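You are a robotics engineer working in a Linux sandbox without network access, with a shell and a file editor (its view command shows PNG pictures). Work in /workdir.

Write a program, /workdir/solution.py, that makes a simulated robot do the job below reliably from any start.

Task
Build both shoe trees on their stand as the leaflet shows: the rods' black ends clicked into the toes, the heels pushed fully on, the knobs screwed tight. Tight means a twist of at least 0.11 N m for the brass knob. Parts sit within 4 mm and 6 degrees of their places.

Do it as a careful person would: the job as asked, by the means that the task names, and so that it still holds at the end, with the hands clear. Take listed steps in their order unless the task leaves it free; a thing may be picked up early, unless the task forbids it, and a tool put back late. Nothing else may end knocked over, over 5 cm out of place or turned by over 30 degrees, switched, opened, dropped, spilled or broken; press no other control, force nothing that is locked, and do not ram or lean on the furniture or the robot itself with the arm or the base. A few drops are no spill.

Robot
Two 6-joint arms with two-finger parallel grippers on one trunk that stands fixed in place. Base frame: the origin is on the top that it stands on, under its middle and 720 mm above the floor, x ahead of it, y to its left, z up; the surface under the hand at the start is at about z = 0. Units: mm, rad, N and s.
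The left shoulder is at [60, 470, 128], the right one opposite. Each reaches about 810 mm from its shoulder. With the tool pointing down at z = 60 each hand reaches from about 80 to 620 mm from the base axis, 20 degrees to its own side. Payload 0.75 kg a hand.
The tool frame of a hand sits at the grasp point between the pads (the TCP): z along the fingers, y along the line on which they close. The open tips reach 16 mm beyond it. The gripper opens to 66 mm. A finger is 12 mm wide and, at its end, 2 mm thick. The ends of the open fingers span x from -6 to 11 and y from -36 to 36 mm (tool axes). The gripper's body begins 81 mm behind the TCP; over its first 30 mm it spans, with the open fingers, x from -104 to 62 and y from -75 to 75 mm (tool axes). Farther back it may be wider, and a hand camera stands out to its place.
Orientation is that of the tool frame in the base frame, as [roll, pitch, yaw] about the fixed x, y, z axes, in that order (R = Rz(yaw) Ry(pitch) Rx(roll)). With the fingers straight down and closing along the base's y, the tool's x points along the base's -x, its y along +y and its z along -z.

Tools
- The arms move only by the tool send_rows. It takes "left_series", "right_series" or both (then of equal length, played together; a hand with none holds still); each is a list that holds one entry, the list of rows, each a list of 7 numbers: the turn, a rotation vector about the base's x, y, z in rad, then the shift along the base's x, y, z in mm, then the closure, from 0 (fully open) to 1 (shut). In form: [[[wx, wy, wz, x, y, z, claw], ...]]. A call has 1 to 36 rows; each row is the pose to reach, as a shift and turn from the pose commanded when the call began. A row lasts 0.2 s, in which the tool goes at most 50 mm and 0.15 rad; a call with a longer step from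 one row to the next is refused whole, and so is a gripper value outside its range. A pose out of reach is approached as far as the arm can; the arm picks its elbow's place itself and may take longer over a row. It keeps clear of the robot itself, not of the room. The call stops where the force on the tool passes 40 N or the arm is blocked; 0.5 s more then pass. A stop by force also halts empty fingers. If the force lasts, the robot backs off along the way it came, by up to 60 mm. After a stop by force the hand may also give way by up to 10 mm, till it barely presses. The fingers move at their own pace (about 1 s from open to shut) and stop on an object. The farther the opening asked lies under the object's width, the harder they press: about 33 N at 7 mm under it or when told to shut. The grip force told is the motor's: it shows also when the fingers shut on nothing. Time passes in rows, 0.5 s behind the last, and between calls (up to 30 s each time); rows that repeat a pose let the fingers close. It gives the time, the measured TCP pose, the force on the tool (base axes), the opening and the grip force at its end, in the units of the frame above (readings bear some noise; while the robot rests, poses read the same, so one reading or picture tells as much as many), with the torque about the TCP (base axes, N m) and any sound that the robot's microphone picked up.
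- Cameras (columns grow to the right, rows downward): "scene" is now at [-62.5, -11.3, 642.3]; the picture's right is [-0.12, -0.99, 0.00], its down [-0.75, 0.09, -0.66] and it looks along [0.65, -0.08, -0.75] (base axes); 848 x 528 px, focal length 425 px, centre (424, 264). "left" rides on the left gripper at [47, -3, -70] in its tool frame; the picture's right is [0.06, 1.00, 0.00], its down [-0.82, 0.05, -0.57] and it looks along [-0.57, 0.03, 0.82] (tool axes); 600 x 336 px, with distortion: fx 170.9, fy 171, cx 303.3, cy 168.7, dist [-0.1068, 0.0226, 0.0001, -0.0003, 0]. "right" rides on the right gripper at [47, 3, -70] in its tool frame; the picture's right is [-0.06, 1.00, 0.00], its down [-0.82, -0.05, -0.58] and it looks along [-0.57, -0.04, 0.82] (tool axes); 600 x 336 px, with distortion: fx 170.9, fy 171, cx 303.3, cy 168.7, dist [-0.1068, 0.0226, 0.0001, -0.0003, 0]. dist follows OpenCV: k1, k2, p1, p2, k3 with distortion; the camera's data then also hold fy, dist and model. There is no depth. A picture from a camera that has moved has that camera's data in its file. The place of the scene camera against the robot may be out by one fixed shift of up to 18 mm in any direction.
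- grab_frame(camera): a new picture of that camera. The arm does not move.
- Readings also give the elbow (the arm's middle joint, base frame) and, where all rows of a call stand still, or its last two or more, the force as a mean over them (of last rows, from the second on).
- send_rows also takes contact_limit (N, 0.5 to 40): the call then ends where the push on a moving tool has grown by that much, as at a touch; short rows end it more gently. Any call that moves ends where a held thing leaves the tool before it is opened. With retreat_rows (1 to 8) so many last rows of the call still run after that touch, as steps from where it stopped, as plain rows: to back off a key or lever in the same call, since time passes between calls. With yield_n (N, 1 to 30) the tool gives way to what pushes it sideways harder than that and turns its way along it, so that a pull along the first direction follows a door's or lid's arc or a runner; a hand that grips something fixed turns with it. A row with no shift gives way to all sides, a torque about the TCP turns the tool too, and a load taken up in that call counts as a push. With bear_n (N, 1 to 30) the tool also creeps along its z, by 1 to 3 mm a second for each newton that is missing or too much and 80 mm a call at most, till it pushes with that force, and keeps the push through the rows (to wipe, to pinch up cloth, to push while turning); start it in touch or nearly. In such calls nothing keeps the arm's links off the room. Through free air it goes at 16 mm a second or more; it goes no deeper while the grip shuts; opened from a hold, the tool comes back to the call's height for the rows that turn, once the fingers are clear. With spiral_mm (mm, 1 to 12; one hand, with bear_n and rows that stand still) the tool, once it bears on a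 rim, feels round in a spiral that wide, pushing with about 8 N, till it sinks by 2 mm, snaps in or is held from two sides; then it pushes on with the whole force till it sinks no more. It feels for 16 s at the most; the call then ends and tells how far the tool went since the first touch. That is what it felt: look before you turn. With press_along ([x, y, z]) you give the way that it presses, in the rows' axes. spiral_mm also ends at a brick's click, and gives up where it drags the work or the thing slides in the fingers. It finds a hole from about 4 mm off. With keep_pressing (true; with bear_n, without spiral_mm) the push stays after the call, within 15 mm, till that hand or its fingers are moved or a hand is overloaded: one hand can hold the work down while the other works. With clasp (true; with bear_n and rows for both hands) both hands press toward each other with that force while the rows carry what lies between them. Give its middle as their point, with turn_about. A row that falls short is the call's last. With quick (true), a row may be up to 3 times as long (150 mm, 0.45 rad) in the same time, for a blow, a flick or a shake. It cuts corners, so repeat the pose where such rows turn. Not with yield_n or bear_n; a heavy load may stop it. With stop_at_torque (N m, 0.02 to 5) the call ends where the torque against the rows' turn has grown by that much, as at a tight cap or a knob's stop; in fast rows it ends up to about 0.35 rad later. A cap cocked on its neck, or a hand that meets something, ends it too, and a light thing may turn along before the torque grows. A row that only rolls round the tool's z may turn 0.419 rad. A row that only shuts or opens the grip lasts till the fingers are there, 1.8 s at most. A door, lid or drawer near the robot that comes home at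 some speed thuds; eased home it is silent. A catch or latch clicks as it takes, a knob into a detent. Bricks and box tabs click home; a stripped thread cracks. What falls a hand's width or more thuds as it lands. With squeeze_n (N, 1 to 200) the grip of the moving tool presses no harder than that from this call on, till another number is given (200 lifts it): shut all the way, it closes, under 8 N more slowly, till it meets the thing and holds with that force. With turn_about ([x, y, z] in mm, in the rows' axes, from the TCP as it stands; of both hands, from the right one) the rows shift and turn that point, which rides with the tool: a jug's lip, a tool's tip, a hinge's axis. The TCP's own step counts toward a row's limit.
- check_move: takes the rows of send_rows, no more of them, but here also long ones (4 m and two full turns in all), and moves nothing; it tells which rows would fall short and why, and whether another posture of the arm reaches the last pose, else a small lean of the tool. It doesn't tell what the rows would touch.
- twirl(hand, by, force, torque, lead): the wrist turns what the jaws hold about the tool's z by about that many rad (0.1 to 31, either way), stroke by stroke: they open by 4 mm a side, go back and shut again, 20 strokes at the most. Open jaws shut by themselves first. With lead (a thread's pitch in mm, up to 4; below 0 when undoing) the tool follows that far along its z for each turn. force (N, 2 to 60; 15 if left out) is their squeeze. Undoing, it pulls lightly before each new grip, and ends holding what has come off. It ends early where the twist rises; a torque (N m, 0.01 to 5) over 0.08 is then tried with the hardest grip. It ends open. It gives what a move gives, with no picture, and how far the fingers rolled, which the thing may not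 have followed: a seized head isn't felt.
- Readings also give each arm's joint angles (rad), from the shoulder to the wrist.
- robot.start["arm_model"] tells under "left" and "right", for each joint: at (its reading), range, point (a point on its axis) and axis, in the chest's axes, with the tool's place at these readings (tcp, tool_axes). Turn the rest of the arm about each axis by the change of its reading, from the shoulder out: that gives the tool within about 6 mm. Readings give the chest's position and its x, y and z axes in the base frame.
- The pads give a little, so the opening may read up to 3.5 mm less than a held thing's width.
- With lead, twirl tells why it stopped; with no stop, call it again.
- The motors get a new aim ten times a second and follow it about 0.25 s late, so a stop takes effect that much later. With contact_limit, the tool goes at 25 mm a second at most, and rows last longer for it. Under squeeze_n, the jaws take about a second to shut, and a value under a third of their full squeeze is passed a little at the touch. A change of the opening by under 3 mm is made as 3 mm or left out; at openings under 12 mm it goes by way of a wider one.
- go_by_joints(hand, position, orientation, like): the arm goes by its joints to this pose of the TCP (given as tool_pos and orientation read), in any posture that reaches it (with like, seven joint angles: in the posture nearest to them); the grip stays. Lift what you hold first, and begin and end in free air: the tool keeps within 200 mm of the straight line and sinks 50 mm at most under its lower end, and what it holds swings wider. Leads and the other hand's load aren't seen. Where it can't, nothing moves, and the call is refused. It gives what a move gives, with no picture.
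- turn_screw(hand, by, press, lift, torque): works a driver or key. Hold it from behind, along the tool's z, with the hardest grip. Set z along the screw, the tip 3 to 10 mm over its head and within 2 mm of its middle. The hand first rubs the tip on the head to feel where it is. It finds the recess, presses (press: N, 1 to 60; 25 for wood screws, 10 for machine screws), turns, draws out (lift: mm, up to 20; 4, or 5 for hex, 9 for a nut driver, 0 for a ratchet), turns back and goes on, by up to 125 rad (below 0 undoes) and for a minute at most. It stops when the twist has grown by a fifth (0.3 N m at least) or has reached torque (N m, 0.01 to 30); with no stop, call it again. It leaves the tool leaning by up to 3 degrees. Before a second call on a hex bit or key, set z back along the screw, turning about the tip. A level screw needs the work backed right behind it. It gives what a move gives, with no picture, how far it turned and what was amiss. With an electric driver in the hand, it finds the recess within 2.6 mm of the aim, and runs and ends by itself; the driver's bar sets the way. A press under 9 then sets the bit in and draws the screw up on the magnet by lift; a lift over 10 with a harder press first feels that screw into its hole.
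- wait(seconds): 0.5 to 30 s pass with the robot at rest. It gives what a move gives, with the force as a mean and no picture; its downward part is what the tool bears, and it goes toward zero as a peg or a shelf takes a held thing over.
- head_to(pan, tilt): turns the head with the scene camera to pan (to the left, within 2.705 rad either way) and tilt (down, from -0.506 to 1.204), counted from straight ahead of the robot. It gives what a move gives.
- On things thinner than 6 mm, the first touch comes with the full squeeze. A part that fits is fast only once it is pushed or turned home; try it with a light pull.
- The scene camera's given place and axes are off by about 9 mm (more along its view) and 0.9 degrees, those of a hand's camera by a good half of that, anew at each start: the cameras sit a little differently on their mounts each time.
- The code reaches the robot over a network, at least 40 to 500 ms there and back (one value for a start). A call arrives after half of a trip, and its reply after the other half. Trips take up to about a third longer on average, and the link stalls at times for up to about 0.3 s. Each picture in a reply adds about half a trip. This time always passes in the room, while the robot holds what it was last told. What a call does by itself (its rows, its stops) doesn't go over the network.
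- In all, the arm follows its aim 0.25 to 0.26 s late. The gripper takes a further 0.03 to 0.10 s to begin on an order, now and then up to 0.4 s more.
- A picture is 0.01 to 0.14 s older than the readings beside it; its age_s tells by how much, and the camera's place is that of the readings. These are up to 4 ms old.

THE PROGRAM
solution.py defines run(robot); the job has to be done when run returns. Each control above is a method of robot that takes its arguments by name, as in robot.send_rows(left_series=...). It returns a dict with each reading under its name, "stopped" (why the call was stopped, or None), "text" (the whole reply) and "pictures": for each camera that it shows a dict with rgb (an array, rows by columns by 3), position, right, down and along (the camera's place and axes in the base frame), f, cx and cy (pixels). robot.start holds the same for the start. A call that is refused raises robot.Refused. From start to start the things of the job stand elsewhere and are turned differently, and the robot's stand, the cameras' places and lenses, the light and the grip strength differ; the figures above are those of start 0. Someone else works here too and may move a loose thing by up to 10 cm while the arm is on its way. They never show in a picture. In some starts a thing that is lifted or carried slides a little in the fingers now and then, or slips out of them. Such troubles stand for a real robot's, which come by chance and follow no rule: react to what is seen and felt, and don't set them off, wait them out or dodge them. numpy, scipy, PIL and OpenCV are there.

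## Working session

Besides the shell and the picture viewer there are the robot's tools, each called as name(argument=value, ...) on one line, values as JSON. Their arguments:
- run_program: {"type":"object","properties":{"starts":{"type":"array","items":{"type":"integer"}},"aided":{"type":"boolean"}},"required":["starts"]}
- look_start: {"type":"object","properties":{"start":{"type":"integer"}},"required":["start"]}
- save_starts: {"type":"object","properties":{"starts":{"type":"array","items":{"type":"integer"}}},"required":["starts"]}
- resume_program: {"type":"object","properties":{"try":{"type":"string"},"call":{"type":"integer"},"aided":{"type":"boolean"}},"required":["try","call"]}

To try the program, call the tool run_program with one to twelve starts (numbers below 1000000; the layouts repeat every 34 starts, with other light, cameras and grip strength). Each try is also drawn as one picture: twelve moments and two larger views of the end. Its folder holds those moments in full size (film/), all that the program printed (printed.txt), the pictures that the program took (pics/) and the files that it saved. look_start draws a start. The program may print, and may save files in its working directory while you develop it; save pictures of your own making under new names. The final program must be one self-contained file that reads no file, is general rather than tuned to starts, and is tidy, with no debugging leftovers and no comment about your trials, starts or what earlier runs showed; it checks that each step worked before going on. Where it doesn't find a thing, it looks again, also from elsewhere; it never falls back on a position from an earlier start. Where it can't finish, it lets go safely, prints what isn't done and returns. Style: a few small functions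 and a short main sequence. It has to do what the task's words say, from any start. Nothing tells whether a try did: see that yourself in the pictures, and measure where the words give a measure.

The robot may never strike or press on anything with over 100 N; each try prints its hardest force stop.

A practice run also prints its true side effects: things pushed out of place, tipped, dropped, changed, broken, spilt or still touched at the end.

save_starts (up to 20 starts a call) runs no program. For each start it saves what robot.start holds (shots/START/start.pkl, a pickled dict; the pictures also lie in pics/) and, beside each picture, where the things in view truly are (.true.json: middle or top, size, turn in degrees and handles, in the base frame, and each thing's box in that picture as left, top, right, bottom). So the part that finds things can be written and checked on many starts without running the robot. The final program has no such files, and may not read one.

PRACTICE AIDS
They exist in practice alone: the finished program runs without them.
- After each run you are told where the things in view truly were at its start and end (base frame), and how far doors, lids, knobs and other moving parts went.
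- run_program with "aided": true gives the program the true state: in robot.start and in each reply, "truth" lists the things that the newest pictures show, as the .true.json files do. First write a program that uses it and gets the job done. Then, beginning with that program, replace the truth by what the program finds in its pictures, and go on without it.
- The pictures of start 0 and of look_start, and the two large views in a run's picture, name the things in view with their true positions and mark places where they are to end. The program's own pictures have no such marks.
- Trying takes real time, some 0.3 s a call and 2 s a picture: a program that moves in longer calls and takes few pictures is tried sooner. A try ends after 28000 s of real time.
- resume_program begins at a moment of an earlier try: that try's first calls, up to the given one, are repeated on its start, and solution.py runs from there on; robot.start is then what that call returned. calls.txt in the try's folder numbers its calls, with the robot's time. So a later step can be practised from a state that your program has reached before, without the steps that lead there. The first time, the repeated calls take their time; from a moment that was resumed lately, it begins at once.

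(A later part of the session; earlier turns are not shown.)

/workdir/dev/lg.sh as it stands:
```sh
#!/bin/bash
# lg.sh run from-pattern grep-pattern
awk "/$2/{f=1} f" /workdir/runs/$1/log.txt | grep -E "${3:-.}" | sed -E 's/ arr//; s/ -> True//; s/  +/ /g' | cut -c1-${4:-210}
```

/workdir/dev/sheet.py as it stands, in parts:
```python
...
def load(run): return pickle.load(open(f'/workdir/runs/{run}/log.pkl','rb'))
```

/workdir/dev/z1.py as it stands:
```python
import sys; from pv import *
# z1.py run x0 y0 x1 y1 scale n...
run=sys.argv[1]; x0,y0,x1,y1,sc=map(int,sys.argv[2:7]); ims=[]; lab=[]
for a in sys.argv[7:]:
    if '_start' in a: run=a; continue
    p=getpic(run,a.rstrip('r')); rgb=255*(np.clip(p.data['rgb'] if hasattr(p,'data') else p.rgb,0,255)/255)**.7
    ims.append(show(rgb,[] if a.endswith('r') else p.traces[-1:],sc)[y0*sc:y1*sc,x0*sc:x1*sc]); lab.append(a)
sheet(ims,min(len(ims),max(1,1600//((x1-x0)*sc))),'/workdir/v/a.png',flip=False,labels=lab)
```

```bash
cd /workdir; dev/lg.sh 015_start5 "CHECKPOINT cal" "sight|recog|best|examine|fit_part|choose|take|MISHAP|set_gap|STOP|put down|CHECK|toe|TOE|anchor" 230 | head -70
```

```text
48 165s CHECKPOINT cal call 48
48 165s > seat_toe 50
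51 170s anchor <-0.0 -0.1 -0.0 | h-0.0 z(0.0 0.0 +)> -> None
52 170s sightings pic24 Toe -> [<54.7 199.7 9.0 | h-0.0 z(0.0 0.0 +)> <8.8 -520.0 0.0 | h-0.0 z(0.0 0.0 +)> <-60.9 198.6 9.0 | h-0.0 z(0.0 0.0 +)> <-130.9 -377.9 9.0 | h-0.0 z(0.0 0.0 +)>]
52 170s > examine left Toe <54.7 199.7 9.0 | h-0.0 z(0.0 0.0 +)>
55 177s sightings pic25 Toe -> [<-59.8 196.5 9.0 | h-0.0 z(0.0 0.0 +)> <55.0 201.0 9.0 | h-0.0 z(0.0 0.0 +)>]
55 177s best Fit(0.98 n106 <61.1 200.9 10.3 | h4.3 z(-0.3 -0.7 +)> [-0. 0. 0.1 0. 0. 0.1])
55 177s fit_part pic25 Toe <61.1 200.9 10.3 | h4.3 z(-0.3 -0.7 +)> -> Fit(0.97 n105 <61.1 200.9 10.3 | h4.3 z(-0.4 -0.7 +)> [ 0. -0. -0. 0. -0. -0.])
55 177s recognise pic25 Toe <55.0 201.0 9.0 | h-0.0 z(0.0 0.0 +)> -> <61.1 200.9 10.3 | h4.3 z(-0.3 -0.7 +)>
55 177s sightings pic25 Heel -> [<-52.3 273.3 9.0 | h-0.0 z(0.0 0.0 +)> <-66.3 215.7 9.0 | h-0.0 z(0.0 0.0 +)>]
55 177s sightings pic25 Knob -> [<124.8 392.6 9.0 | h-0.0 z(0.0 0.0 +)>]
55 177s examine -> <61.1 200.9 10.3 | h4.3 z(-0.3 -0.7 +)>
56 177s choose left Toe <61.1 200.9 10.3 | h4.3 z(-0.3 -0.7 +)> [<-0.0 26.7 30.1 | h-90.0 z(0.0 -20.0 -)> <-0.0 30.7 28.8 | h-90.0 z(0.0 -35.0 -)> <0.0 22.4 30.2 | h-90.0 z(0.0 -5.0 -)> <0.0 17.0 28.7 | h-90.0 z(-0.0 15.0 -)> <0.0
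56 177s > take left Toe <61.1 200.9 10.3 | h4.3 z(-0.3 -0.7 +)> <-0.0 26.7 30.1 | h-90.0 z(0.0 -20.0 -)>
57 181s set_gap left 66 -> gap 66.00 N 0.10
60 190s fit_part pic26 Toe <61.1 200.9 10.3 | h4.3 z(-0.3 -0.7 +)> -> Fit(0.96 n76 <61.7 201.9 10.3 | h5.2 z(-0.3 -0.8 +)> [-0.1 1. 0.1 0.1 0. 0.8])
62 193s fit_part pic27 Toe <61.1 200.9 10.3 | h4.3 z(-0.3 -0.7 +)> -> Fit(0.93 n67 <61.4 202.7 9.9 | h5.0 z(-0.3 -0.9 +)> [-0.2 1.7 -0.2 0.2 0. 0.6])
65 199s set_gap left 0 -> gap 62.00 N 29.10
66 199s fit_part pic28 Toe <-13.9 -0.2 37.5 | h-89.8 z(-20.2 0.1 -)> <58.6 225.7 41.3 | h-85.5 z(2.1 -19.5 -)> -> Fit(0.73 n40 <-12.4 0.3 37.9 | h-90.4 z(-21.3 0.2 -)> [ 0.8 0.1 -0.4 -0. 1.2 -0.6])
66 199s take -> 
68 206s MISHAP the toe slipped out of the fingers
71 210s set_gap left 66 -> gap 66.00 N 0.00
76 225s anchor <-0.1 0.1 0.0 | h0.1 z(-0.0 -0.0 +)> -> None
77 230s > seat_toe 50
80 235s anchor <-0.1 -0.1 -0.0 | h-0.1 z(-0.0 -0.0 +)> -> None
81 235s sightings pic31 Toe -> [<43.0 11.3 32.6 | h-0.0 z(0.0 0.0 +)> <9.0 -520.3 0.0 | h-0.0 z(0.0 0.0 +)> <-60.9 198.9 9.0 | h-0.0 z(0.0 0.0 +)> <-131.0 -377.8 9.0 | h-0.0 z(0.0 0.0 +)>]
81 235s > examine left Toe <-60.9 198.9 9.0 | h-0.0 z(0.0 0.0 +)>
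84 242s sightings pic32 Toe -> [<-60.8 201.8 9.0 | h-0.0 z(0.0 0.0 +)> <47.0 4.3 32.6 | h-0.0 z(0.0 0.0 +)>]
84 242s best Fit(1.01 n105 <-63.0 200.4 9.4 | h-6.0 z(0.0 -0.0 +)> [ 0.4 -0.2 0.5 0. 0. -0.3])
84 242s fit_part pic32 Toe <-63.0 200.4 9.4 | h-6.0 z(0.0 -0.0 +)> -> Fit(0.98 n106 <-63.1 200.5 9.9 | h-6.0 z(0.1 -0.1 +)> [-0.1 0. 0.5 0.1 0. 0. ])
84 242s recognise pic32 Toe <-60.8 201.8 9.0 | h-0.0 z(0.0 0.0 +)> -> <-63.0 200.4 9.4 | h-6.0 z(0.0 -0.0 +)>
84 242s sightings pic32 Heel -> [<53.2 11.3 32.6 | h-0.0 z(0.0 0.0 +)> <34.3 95.3 32.6 | h-0.0 z(0.0 0.0 +)>]
84 242s sightings pic32 Knob -> [<-161.0 307.8 0.0 | h-0.0 z(0.0 0.0 +)>]
84 242s examine -> <-63.0 200.4 9.4 | h-6.0 z(0.0 -0.0 +)>
85 242s choose left Toe <-63.0 200.4 9.4 | h-6.0 z(0.0 -0.0 +)> [<-0.0 26.7 30.1 | h-90.0 z(0.0 -20.0 -)> <-0.0 30.7 28.8 | h-90.0 z(0.0 -35.0 -)> <0.0 22.4 30.2 | h-90.0 z(0.0 -5.0 -)> <0.0 17.0 28.7 | h-90.0 z(-0.0 15.0 -)> <0.0
85 242s > take left Toe <-63.0 200.4 9.4 | h-6.0 z(0.0 -0.0 +)> <-0.0 26.7 30.1 | h-90.0 z(0.0 -20.0 -)>
86 246s set_gap left 66 -> gap 66.00 N 0.00
89 256s fit_part pic33 Toe <-63.0 200.4 9.4 | h-6.0 z(0.0 -0.0 +)> -> Fit(0.97 n77 <-62.2 201.8 10.4 | h-4.9 z(-0.0 0.0 +)> [-0.1 1.5 0.9 -0.1 -0. 1.1])
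91 259s fit_part pic34 Toe <-63.0 200.4 9.4 | h-6.0 z(0.0 -0.0 +)> -> Fit(0.85 n62 <-62.3 203.5 10.3 | h-5.0 z(0.0 0.1 +)> [-0.2 3.2 0.8 -0.1 0. 1. ])
94 265s set_gap left 0 -> gap 62.40 N 28.80
95 265s fit_part pic35 Toe <-14.2 -0.2 37.3 | h-89.9 z(-20.1 0.4 -)> <-59.0 225.6 39.7 | h-96.0 z(-1.5 -20.2 -)> -> Fit(0.85 n46 <-11.7 0.6 36.0 | h-91.7 z(-21.6 1.2 -)> [ 1.6 -0.3 -2.3 0.2 1.5 -1.8])
95 265s take -> 
98 272s fit_part pic36 Toe <-11.7 0.6 36.0 | h-91.7 z(-21.6 1.2 -)> <50.3 38.7 99.6 | h-90.0 z(0.2 -26.7 -)> -> Fit(0.84 n65 <-16.6 0.5 31.2 | h-91.5 z(-9.2 1.2 -)> [ 1.9 0. 4. 0.1 -12.4 0.1])
101 278s fit_part pic37 Toe <-16.6 0.5 31.2 | h-91.5 z(-9.2 1.2 -)> <52.9 30.4 94.3 | h-89.4 z(2.0 -16.3 -)> -> Fit(0.80 n92 <-17.6 0.2 21.6 | h-90.7 z(0.4 0.9 -)> [ 2.8 0.2 -1.8 -0.2 -9.6 0.8])
105 289s toe at <50.1 10.6 48.3 | h-0.0 z(-1.1 2.0 +)>
105 289s MISHAP the toe slipped out of the fingers
108 294s set_gap left 66 -> gap 66.00 N 0.10
114 308s anchor <0.3 0.1 0.0 | h0.0 z(-0.0 -0.0 +)> -> None
115 313s > seat_toe 50
118 318s anchor <-0.3 -0.2 0.0 | h-0.0 z(-0.0 0.0 +)> -> None
119 318s sightings pic40 Toe -> [<56.2 34.8 32.6 | h-0.0 z(0.0 0.0 +)> <52.1 -33.9 32.6 | h-0.0 z(0.0 0.0 +)> <9.2 -520.4 0.0 | h-0.0 z(0.0 0.0 +)> <-131.2 -377.7 9.0 | h-0.0 z(0.0 0.0 +)>]
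119 318s > examine left Toe <56.2 34.8 32.6 | h-0.0 z(0.0 0.0 +)>
122 324s sightings pic41 Toe -> [<58.2 -42.5 32.6 | h-0.0 z(0.0 0.0 +)> <47.1 41.5 32.6 | h-0.0 z(0.0 0.0 +)>]
122 324s best Fit(0.51 n54 <40.5 34.3 78.8 | h-9.2 z(2.9 38.9 +)> [-0.8 1.3 0.9 -2.4 -1.6 0.9])
122 324s recognise pic41 Toe <47.1 41.5 32.6 | h-0.0 z(0.0 0.0 +)> -> None
122 324s examine -> None
122 324s > examine left Toe <52.1 -33.9 32.6 | h-0.0 z(0.0 0.0 +)>
125 328s sightings pic42 Toe -> [<55.9 -32.7 32.6 | h-0.0 z(0.0 0.0 +)> <47.8 43.2 32.6 | h-0.0 z(0.0 0.0 +)>]
125 328s best Fit(0.57 n56 <56.8 -22.7 32.7 | h9.1 z(0.0 0.0 +)> [-0.6 1. 0.1 -0. 0. 0.9])
125 328s recognise pic42 Toe <55.9 -32.7 32.6 | h-0.0 z(0.0 0.0 +)> -> None
125 328s examine -> None
125 328s > examine left Toe <-131.2 -377.7 9.0 | h-0.0 z(0.0 0.0 +)>
125 328s examine -> None
125 328s > examine left Toe <9.2 -520.4 0.0 | h-0.0 z(0.0 0.0 +)>
125 328s examine -> None
128 337s sightings pic43 Toe -> [<52.7 32.4 32.6 | h-0.0 z(0.0 0.0 +)> <75.8 -61.0 32.6 | h-0.0 z(0.0 0.0 +)> <-130.1 -385.4 9.0 | h-0.0 z(0.0 0.0 +)> <11.2 -527.4 0.0 | h-0.0 z(0.0 0.0 +)>]
128 337s > examine left Toe <52.7 32.4 32.6 | h-0.0 z(0.0 0.0 +)>
131 343s sightings pic44 Toe -> [<47.6 41.8 32.6 | h-0.0 z(0.0 0.0 +)> <58.6 -41.8 32.6 | h-0.0 z(0.0 0.0 +)>]
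131 343s best Fit(0.59 n62 <39.2 36.4 79.6 | h-13.7 z(2.6 41.8 +)> [-1. 0.2 2. -2. -2.6 1.6])
131 343s recognise pic44 Toe <47.6 41.8 32.6 | h-0.0 z(0.0 0.0 +)> -> None
```

```bash
cd /workdir; dev/lg.sh 015_start5 "^65 " "." 230 | awk '$1<110' | grep -v sightings | head -60; cd dev; python pv.py 015_start5 28 31 36 37 38 40
```

```text
65 199s set_gap left 0 -> gap 62.00 N 29.10
66 199s fit_part pic28 Toe <-13.9 -0.2 37.5 | h-89.8 z(-20.2 0.1 -)> <58.6 225.7 41.3 | h-85.5 z(2.1 -19.5 -)> -> Fit(0.73 n40 <-12.4 0.3 37.9 | h-90.4 z(-21.3 0.2 -)> [ 0.8 0.1 -0.4 -0. 1.2 -0.6])
66 199s take -> 
67 202s move left <58.6 225.7 95.0 | h-85.5 z(2.1 -19.5 -)> -> None err [-0.8 -0.3 -1.4 0.4 0.2 -0.2] F [ -1.5 0.9 -10. ] gap 58.20
68 206s move left <50.1 37.3 103.1 | h-89.8 z(0.1 -27.2 -)> -> None err [ 1. 1.3 -3.9 0.3 0.2 0.3] F [-13.5 12.1 -3. ] gap 56.00
68 206s MISHAP the toe slipped out of the fingers
68 206s > clear 
69 207s move right <-73.4 -313.6 290.0 | h39.9 z(0.0 0.0 -)> -> None err [ 0.2 -0.5 3.7 -0.1 -0.4 -0.5] F [7.9 5.5 7.1] gap 66.00
71 210s set_gap left 66 -> gap 66.00 N 0.00
72 212s move left <52.2 60.1 143.4 | h-89.6 z(0.4 -26.9 -)> -> None err [ 1.6 -1.2 1. -0.2 -0.5 0.1] F [-1.8 0.6 -8.2] gap 66.00
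73 220s move left <-72.5 250.4 290.0 | h-40.1 z(0.0 -0.0 -)> -> None err [ 1.8 -2.4 4. 0.1 -0.6 -0.5] F [ 4.5 -1.9 -3.7] gap 66.00
73 220s clear -> None
75 225s move right <3.4 -89.3 168.8 | h90.0 z(0.0 0.0 -)> -> None err [-1.7 1. -3.1 -0.1 0.6 0.1] F [-13. -19.6 -8.1] gap 66.00
76 225s anchor <-0.1 0.1 0.0 | h0.1 z(-0.0 -0.0 +)> -> None
77 230s move right <-73.6 -313.7 290.0 | h39.9 z(0.0 0.0 -)> -> None err [ 1. 0.3 1.2 -0.4 -0.4 0.4] F [10. 8.9 7.7] gap 66.00
77 230s > seat_toe 50
79 235s move left <-5.5 96.5 192.9 | h-90.0 z(0.0 -0.0 -)> -> None err [-1.4 -0.1 -1.4 0. 0.3 0.2] F [-11.3 15.1 -6.7] gap 66.00
80 235s anchor <-0.1 -0.1 -0.0 | h-0.1 z(-0.0 -0.0 +)> -> None
80 235s > find [left] Toe [50 200 0]
81 235s > examine left Toe <-60.9 198.9 9.0 | h-0.0 z(0.0 0.0 +)>
83 242s move left <-100.4 273.2 135.6 | h-41.5 z(0.0 -0.0 -)> -> None err [ 0.7 1.4 2. 0.4 -0.5 -0. ] F [ 8.3 -9.7 3.6] gap 66.00
84 242s best Fit(1.01 n105 <-63.0 200.4 9.4 | h-6.0 z(0.0 -0.0 +)> [ 0.4 -0.2 0.5 0. 0. -0.3])
84 242s fit_part pic32 Toe <-63.0 200.4 9.4 | h-6.0 z(0.0 -0.0 +)> -> Fit(0.98 n106 <-63.1 200.5 9.9 | h-6.0 z(0.1 -0.1 +)> [-0.1 0. 0.5 0.1 0. 0. ])
84 242s recognise pic32 Toe <-60.8 201.8 9.0 | h-0.0 z(0.0 0.0 +)> -> <-63.0 200.4 9.4 | h-6.0 z(0.0 -0.0 +)>
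84 242s examine -> <-63.0 200.4 9.4 | h-6.0 z(0.0 -0.0 +)>
84 242s find -> [left <-63.0 200.4 9.4 | h-6.0 z(0.0 -0.0 +)>]
85 242s choose left Toe <-63.0 200.4 9.4 | h-6.0 z(0.0 -0.0 +)> [<-0.0 26.7 30.1 | h-90.0 z(0.0 -20.0 -)> <-0.0 30.7 28.8 | h-90.0 z(0.0 -35.0 -)> <0.0 22.4 30.2 | h-90.0 z(0.0 -5.0 -)> <0.0 17.0 28.7 | h-90.0 z(-0.0 15.0 -)> <0.0
85 242s > take left Toe <-63.0 200.4 9.4 | h-6.0 z(0.0 -0.0 +)> <-0.0 26.7 30.1 | h-90.0 z(0.0 -20.0 -)>
86 246s set_gap left 66 -> gap 66.00 N 0.00
87 254s move left <-58.2 245.6 125.0 | h-96.0 z(-2.1 -19.8 -)> -> None err [-0.2 0.3 0.8 0.1 0.5 0.3] F [0.6 0.5 6.4] gap 66.00
88 256s move left <-58.2 245.6 91.2 | h-96.0 z(-2.1 -19.8 -)> -> None err [-0.8 -0.6 1. -0.1 0.4 -0.1] F [ 1.6 -2.2 6.5] gap 66.00
89 256s fit_part pic33 Toe <-63.0 200.4 9.4 | h-6.0 z(0.0 -0.0 +)> -> Fit(0.97 n77 <-62.2 201.8 10.4 | h-4.9 z(-0.0 0.0 +)> [-0.1 1.5 0.9 -0.1 -0. 1.1])
90 259s move left <-59.3 235.1 62.1 | h-96.0 z(-2.1 -19.8 -)> 10 -> None err [-0.1 0.6 0.5 -0.3 0.1 -0.1] F [ 2.5 -0.1 8. ] gap 66.00
91 259s fit_part pic34 Toe <-63.0 200.4 9.4 | h-6.0 z(0.0 -0.0 +)> -> Fit(0.85 n62 <-62.3 203.5 10.3 | h-5.0 z(0.0 0.1 +)> [-0.2 3.2 0.8 -0.1 0. 1. ])
92 262s move left <-59.8 230.3 48.9 | h-96.0 z(-2.1 -19.8 -)> 10 -> None err [-1. 0.3 0.4 -0. -0.5 0. ] F [ 2.6 -0.4 6.6] gap 66.00
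93 263s move left <-60.2 226.9 39.5 | h-96.0 z(-2.1 -19.8 -)> 10 -> None err [ 0.9 -0.2 0.1 -0.2 -0.3 0.1] F [-4.8 5.3 3.4] gap 66.00
93 263s settle left <-60.2 226.9 39.5 | h-96.0 z(-2.1 -19.8 -)> 1.20 err [ 0.9 -0.2 0.1 -0.2 -0.3 0.1] F [-4.8 5.3 3.4] gap 66.00
94 265s set_gap left 0 -> gap 62.40 N 28.80
95 265s fit_part pic35 Toe <-14.2 -0.2 37.3 | h-89.9 z(-20.1 0.4 -)> <-59.0 225.6 39.7 | h-96.0 z(-1.5 -20.2 -)> -> Fit(0.85 n46 <-11.7 0.6 36.0 | h-91.7 z(-21.6 1.2 -)> [ 1.6 -0.3 -2.3 0.2 1.5 -1.8])
95 265s take -> 
96 268s move left <-59.0 225.6 94.3 | h-96.0 z(-1.5 -20.2 -)> -> None err [-1.5 0.7 -1.7 0.3 0.3 -0.2] F [ 0.8 0.9 -11.2] gap 62.40
97 272s move left <50.0 37.5 102.7 | h-89.9 z(0.4 -27.1 -)> -> None err [ 0.5 1.7 -3. 0.4 0.2 -0.2] F [-10.7 12. 0. ] gap 62.40
98 272s fit_part pic36 Toe <-11.7 0.6 36.0 | h-91.7 z(-21.6 1.2 -)> <50.3 38.7 99.6 | h-90.0 z(0.2 -26.7 -)> -> Fit(0.84 n65 <-16.6 0.5 31.2 | h-91.5 z(-9.2 1.2 -)> [ 1.9 0. 4. 0.1 -12.4 0.1])
99 276s move left <50.0 34.6 83.9 | h-89.8 z(0.4 -14.7 -)> 8 -> None err [ 2.1 -2.9 13.1 -1.2 -0.9 0.3] F [-12. 15.3 10.1] gap 62.40
100 278s move left <50.0 34.6 75.9 | h-89.8 z(0.4 -14.7 -)> 8 -> None err [ 2.4 -3.8 18.5 -1.6 -1.3 0.3] F [-1.1 3.2 24. ] gap 62.40
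101 278s fit_part pic37 Toe <-16.6 0.5 31.2 | h-91.5 z(-9.2 1.2 -)> <52.9 30.4 94.3 | h-89.4 z(2.0 -16.3 -)> -> Fit(0.80 n92 <-17.6 0.2 21.6 | h-90.7 z(0.4 0.9 -)> [ 2.8 0.2 -1.8 -0.2 -9.6 0.8])
105 289s toe at <50.1 10.6 48.3 | h-0.0 z(-1.1 2.0 +)>
105 289s MISHAP the toe slipped out of the fingers
105 289s > clear 
106 290s move right <-73.2 -313.7 290.0 | h39.9 z(0.0 0.0 -)> -> None err [-1.6 -0.5 3. 0.5 -0.4 -0.1] F [3. 3.3 4.4] gap 66.00
108 294s set_gap left 66 -> gap 66.00 N 0.10
109 296s move left <49.1 31.3 120.6 | h-89.0 z(1.2 -0.0 -)> -> None err [ -2.4 3.2 -18.8 1.8 1.6 -0.1] F [-1.8 2.5 -8.5] gap 66.00
```

View /workdir/v/a.png

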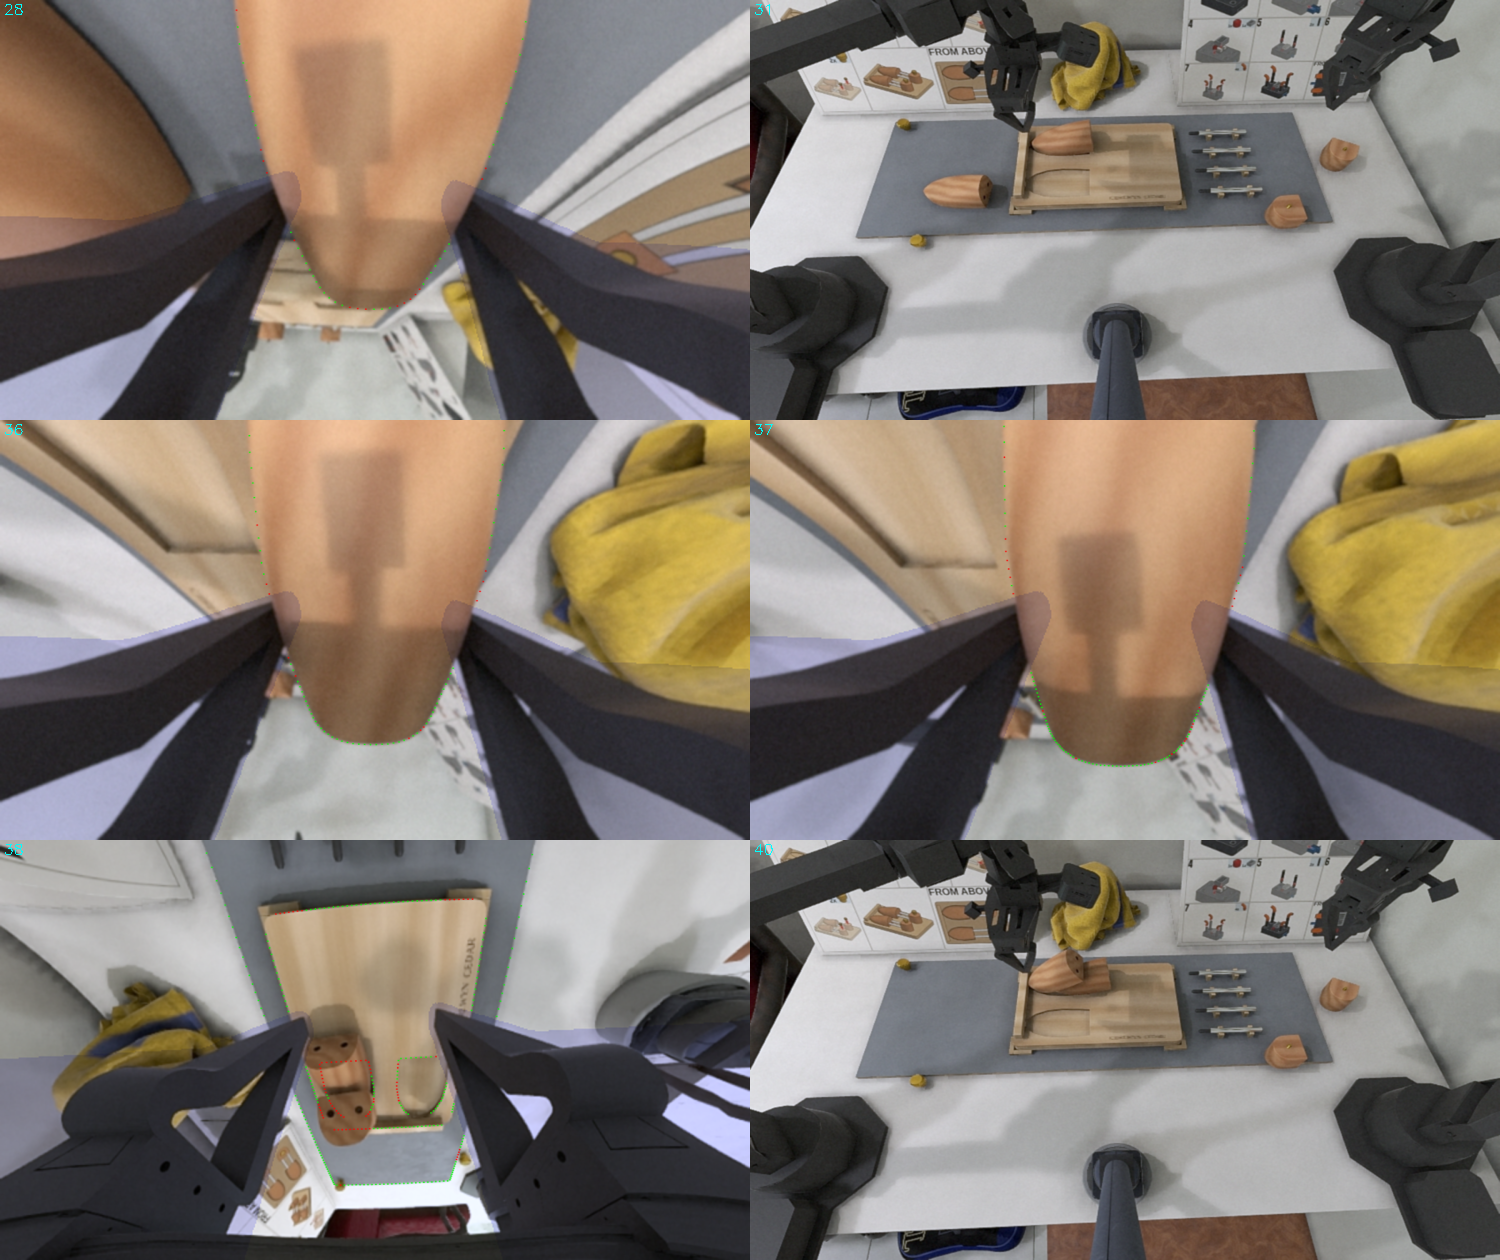

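```bash
cd /workdir; dev/lg.sh 015_start25 "^583 " "recog|examine ->|fit_part|take|MISHAP|set_gap|STOP|put down|CHECK|# check" 200 | grep -v "^.*choose" | head -50; tail -3 runs/015_start25/calls.txt; grep -n "^47[3-6]" runs/015_start25/calls.txt | head; ls runs/015_start25 | grep -v "^p[0-9]"
```

```text
587 1279s fit_part pic122 Knob <-179.5 17.5 -5.2 | h20.0 z(8.8 -5.2 +)> -> Fit(1.00 n46 <-179.5 17.5 -5.2 | h20.0 z(8.8 -5.2 +)> [ 0. -0. -0. 0. 0. -0.])
587 1279s recognise pic122 Knob <-177.5 14.1 0.0 | h-0.0 z(0.0 0.0 +)> -> <-179.5 17.5 -5.2 | h20.0 z(8.8 -5.2 +)>
587 1279s examine -> <-179.5 17.5 -5.2 | h20.0 z(8.8 -5.2 +)>
588 1279s > take right Knob <-179.5 17.5 -5.2 | h20.0 z(8.8 -5.2 +)> <1.5 2.6 27.0 | h60.0 z(0.0 0.0 -)>
589 1289s set_gap right 46 -> gap 46.00 N 0.20
593 1296s fit_part pic123 Knob <-179.5 17.5 -5.2 | h20.0 z(8.8 -5.2 +)> -> Fit(0.84 n43 <-181.8 17.1 -5.1 | h19.8 z(8.8 -5.2 +)> [-2.3 -0.3 0. 0. 0. -0.2])
595 1299s fit_part pic124 Knob <-181.8 17.1 -5.2 | h20.0 z(8.8 -5.2 +)> -> Fit(0.80 n41 <-181.3 17.8 -5.0 | h20.7 z(8.9 -5.1 +)> [0.6 0.7 0.2 0. 0. 0.7])
600 1307s set_gap right 0 -> gap 22.40 N 28.30
601 1307s fit_part pic125 Knob <3.2 -0.0 26.4 | h59.8 z(-0.3 0.0 -)> <-178.4 17.9 21.3 | h80.6 z(-8.8 5.3 -)> -> Fit(0.75 n18 <3.8 0.1 23.0 | h59.8 z(-0.5 0.0 -)> [ 0.6 0.1 -3.5 0. 0.3 -0. ])
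601 1307s take -> 
604 1314s fit_part pic126 Knob <3.8 0.1 23.0 | h59.8 z(-0.5 0.0 -)> <-177.5 14.7 63.4 | h60.2 z(0.5 0.2 -)> -> Fit(0.76 n16 <2.0 0.2 25.4 | h59.8 z(-1.7 0.1 -)> [-2.1 0.1 2.5 0. 1.1 -0. ])
607 1321s put down <-177.8 11.1 -3.4 | h0.4 z(-0.2 0.4 +)>
609 1324s set_gap right 46 -> gap 46.40 N 0.00
616 1339s fit_part pic128 Knob <-11.7 318.4 31.0 | h35.8 z(0.0 -0.0 -)> -> Fit(0.92 n45 <-11.7 318.5 31.0 | h35.8 z(0.1 -0.1 -)> [ 0. 0. 0. -0. -0.1 -0. ])
616 1339s recognise pic128 Knob <-14.1 319.9 9.0 | h-0.0 z(0.0 0.0 +)> -> <-11.7 318.4 31.0 | h35.8 z(0.0 -0.0 -)>
616 1339s examine -> <-11.7 318.4 31.0 | h35.8 z(0.0 -0.0 -)>
617 1339s > take left Knob <-11.7 318.4 31.0 | h35.8 z(0.0 -0.0 -)> <8.9 5.2 6.9 | h-150.0 z(-33.8 -18.7 +)>
618 1349s set_gap left 46 -> gap 46.40 N 0.10
622 1362s fit_part pic129 Knob <-11.7 318.4 31.0 | h35.8 z(0.0 -0.0 -)> -> Fit(0.89 n40 <-11.6 321.5 31.2 | h35.6 z(-0.0 0.0 -)> [ 0.1 3. 0.2 0. 0.1 -0.1])
624 1365s fit_part pic130 Knob <-11.6 321.5 31.0 | h35.8 z(0.0 -0.0 -)> -> Fit(0.75 n38 <-11.5 320.6 30.9 | h36.3 z(0.1 -0.0 -)> [ 0.1 -0.9 -0.1 -0. -0. 0.6])
628 1372s set_gap left 0 -> gap 21.70 N 29.00
629 1372s fit_part pic131 Knob <13.5 -0.0 2.2 | h156.4 z(-39.9 0.2 +)> <-22.9 318.6 24.2 | h-173.7 z(39.8 4.1 -)> -> Fit(0.83 n24 <14.2 0.3 -6.5 | h155.6 z(-37.3 0.2 +)> [ 1.2 0.3 -8.4 -0. 2.6 0. ])
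629 1372s take -> 
633 1390s fit_part pic132 Knob <14.2 0.3 -6.5 | h155.6 z(-37.3 0.2 +)> <-20.0 334.8 66.2 | h-90.1 z(-0.6 -49.5 -)> -> Fit(0.96 n27 <12.9 0.2 -7.9 | h153.2 z(-27.6 0.2 +)> [ 0.5 -0.1 -0.2 0.1 9.8 -0. ]
636 1396s put down <-19.6 344.2 17.6 | h90.2 z(0.1 -89.8 -)>
638 1400s set_gap left 46 -> gap 45.60 N 0.10
645 1419s fit_part pic134 Knob <-14.4 320.4 19.8 | h-12.1 z(2.9 76.1 -)> -> Fit(0.80 n45 <-14.3 320.4 19.8 | h-12.1 z(2.9 76.2 -)> [ 0.1 0.1 -0. 0. 0. 0. ])
645 1419s recognise pic134 Knob <-16.7 333.6 9.0 | h-0.0 z(0.0 0.0 +)> -> <-14.4 320.4 19.8 | h-12.1 z(2.9 76.1 -)>
645 1419s examine -> <-14.4 320.4 19.8 | h-12.1 z(2.9 76.1 -)>
646 1419s > take left Knob <-14.4 320.4 19.8 | h-12.1 z(2.9 76.1 -)> <0.0 12.3 18.2 | h90.0 z(-0.0 -60.0 -)>
647 1428s set_gap left 46 -> gap 45.60 N 0.00
651 1442s fit_part pic135 Knob <-14.4 320.4 19.8 | h-12.1 z(2.9 76.1 -)> -> Fit(0.78 n40 <-18.0 314.3 20.2 | h-11.7 z(2.4 76.3 -)> [-3.7 -6. 0.4 0. 0. 0.5])
651 1442s MISHAP the knob is no longer where it was
664 1478s fit_part pic138 Knob <-178.1 10.0 -4.6 | h-2.1 z(5.1 -1.8 +)> -> Fit(1.00 n45 <-178.1 10.1 -4.6 | h-2.1 z(5.1 -1.8 +)> [ 0. 0. -0. 0. 0. -0.])
664 1478s recognise pic138 Knob <-177.1 7.8 0.0 | h-0.0 z(0.0 0.0 +)> -> <-178.1 10.0 -4.6 | h-2.1 z(5.1 -1.8 +)>
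664 1478s examine -> <-178.1 10.0 -4.6 | h-2.1 z(5.1 -1.8 +)>
665 1478s > take right Knob <-178.1 10.0 -4.6 | h-2.1 z(5.1 -1.8 +)> <3.0 0.0 27.0 | h-0.0 z(0.0 0.0 -)>
666 1488s set_gap right 46 -> gap 46.40 N 0.00
670 1497s fit_part pic139 Knob <-178.1 10.0 -4.6 | h-2.1 z(5.1 -1.8 +)> -> Fit(0.75 n38 <-177.3 6.9 -4.8 | h-2.3 z(5.0 -1.8 +)> [ 0.7 -3.2 -0.2 0. -0. -0.2])
672 1500s fit_part pic140 Knob <-177.3 6.9 -4.6 | h-2.1 z(5.1 -1.8 +)> -> Fit(0.76 n39 <-176.4 7.3 -4.8 | h-2.4 z(5.1 -1.8 +)> [ 1. 0.4 -0.3 0. -0. -0.3])
676 1507s set_gap right 0 -> gap 22.00 N 29.00
677 1507s fit_part pic141 Knob <3.7 -0.1 27.0 | h-0.3 z(0.0 0.3 -)> <-170.5 6.5 21.9 | h-2.4 z(-5.1 2.1 -)> -> Fit(1.00 n26 <3.7 0.0 25.2 | h-0.3 z(0.6 0.2 -)> [ 0.2 0.1 -1.8 -0.1 -0.6 0. ])
677 1507s take -> 
680 1513s fit_part pic142 Knob <3.7 0.0 25.2 | h-0.3 z(0.6 0.2 -)> <-173.9 12.8 64.7 | h-0.5 z(-0.1 0.5 -)> -> Fit(0.65 n20 <-5.3 0.7 38.9 | h-0.4 z(-10.3 0.2 -)> [-11.5 0.7 13.9 0. 10.9 -0.1])
683 1520s put down <-177.6 12.8 -2.4 | h0.1 z(-0.0 -0.1 +)>
685 1524s set_gap right 46 -> gap 46.00 N 0.00
692 1541s fit_part pic144 Knob <-16.2 322.3 18.9 | h-33.6 z(3.6 83.1 -)> -> Fit(0.78 n43 <-16.1 322.3 18.9 | h-33.5 z(3.6 83.0 -)> [ 0. -0. -0. -0. 0. -0.])
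692 1541s recognise pic144 Knob <-17.3 334.7 9.0 | h-0.0 z(0.0 0.0 +)> -> <-16.2 322.3 18.9 | h-33.6 z(3.6 83.1 -)>
692 1541s examine -> <-16.2 322.3 18.9 | h-33.6 z(3.6 83.1 -)>
693 1541s > take left Knob <-16.2 322.3 18.9 | h-33.6 z(3.6 83.1 -)> <0.0 11.5 20.2 | h90.0 z(-0.0 -50.0 -)>
764 1761.6 s send_rows
765 1764.1 s send_rows
766 1764.4 s grab_frame
473:473 1026.9 s send_rows
474:474 1032.1 s send_rows
475:475 1032.5 s grab_frame
476:476 1033.8 s check_move
calls.txt
cp_cal.pkl
cp_heels.pkl
cp_rods.pkl
cp_toes.pkl
film
film.png
log.txt
pics
printed.txt
sends.pkl
solution.py
```

```bash
cd /workdir/dev; python pv.py 015_start25 103 109 116 122 128 134 135 138 139 140 144 145 -c 66
```

```text
(no output)
```

View /workdir/v/a.png

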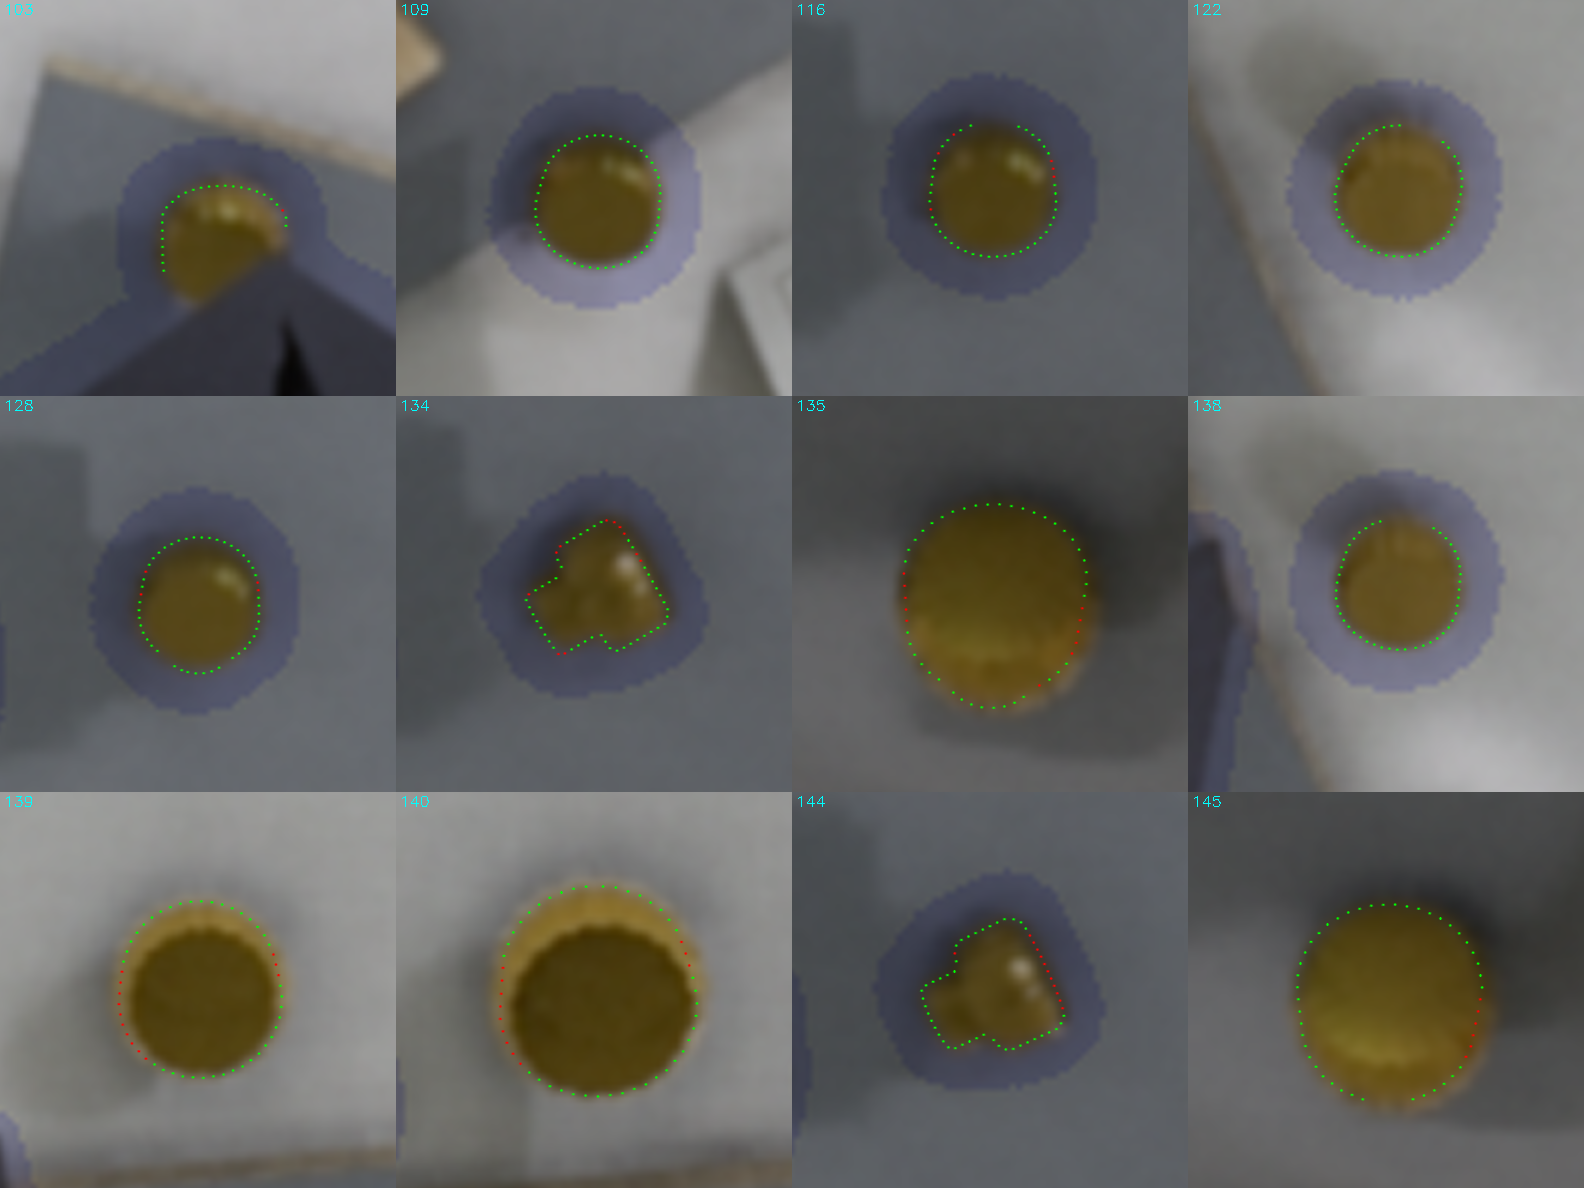

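```bash
cd /workdir/dev; python z1.py 015_start25 230 90 380 230 3 106 107 112 113 119 125 126 131 132 141 142 130; python - <<'E'
import json
d=json.load(open('/workdir/shots/25/pics/000_scene.true.json')) if False else None
import glob
f=glob.glob('/workdir/shots/25/**/*.true.json',recursive=True)+glob.glob('/workdir/pics/*25*true.json')
print(f[:3])
d=json.load(open([x for x in f if 'scene' in x][0]))
for t in (d['things'] if isinstance(d,dict) else d):
    if 'knob' in t['name']: print(t)
E
```

```text
['/workdir/shots/25/pics/000_scene.true.json', '/workdir/shots/25/pics/000_right.true.json', '/workdir/shots/25/pics/000_left.true.json']
{'name': 'brass knob', 'centre': [487.0, 144.0, 20.0], 'size': [23.0, 23.0, 22.0], 'yaw': -158.0, 'tilt': 0, 'foot_top_z': [9.0, 32.0], 'box': [357, 203, 370, 217]}
{'name': 'brass knob', 'centre': [239.0, 378.0, 20.0], 'size': [23.0, 23.0, 22.0], 'yaw': 136.0, 'tilt': 0, 'foot_top_z': [9.0, 32.0], 'box': [191, 305, 208, 321]}
```

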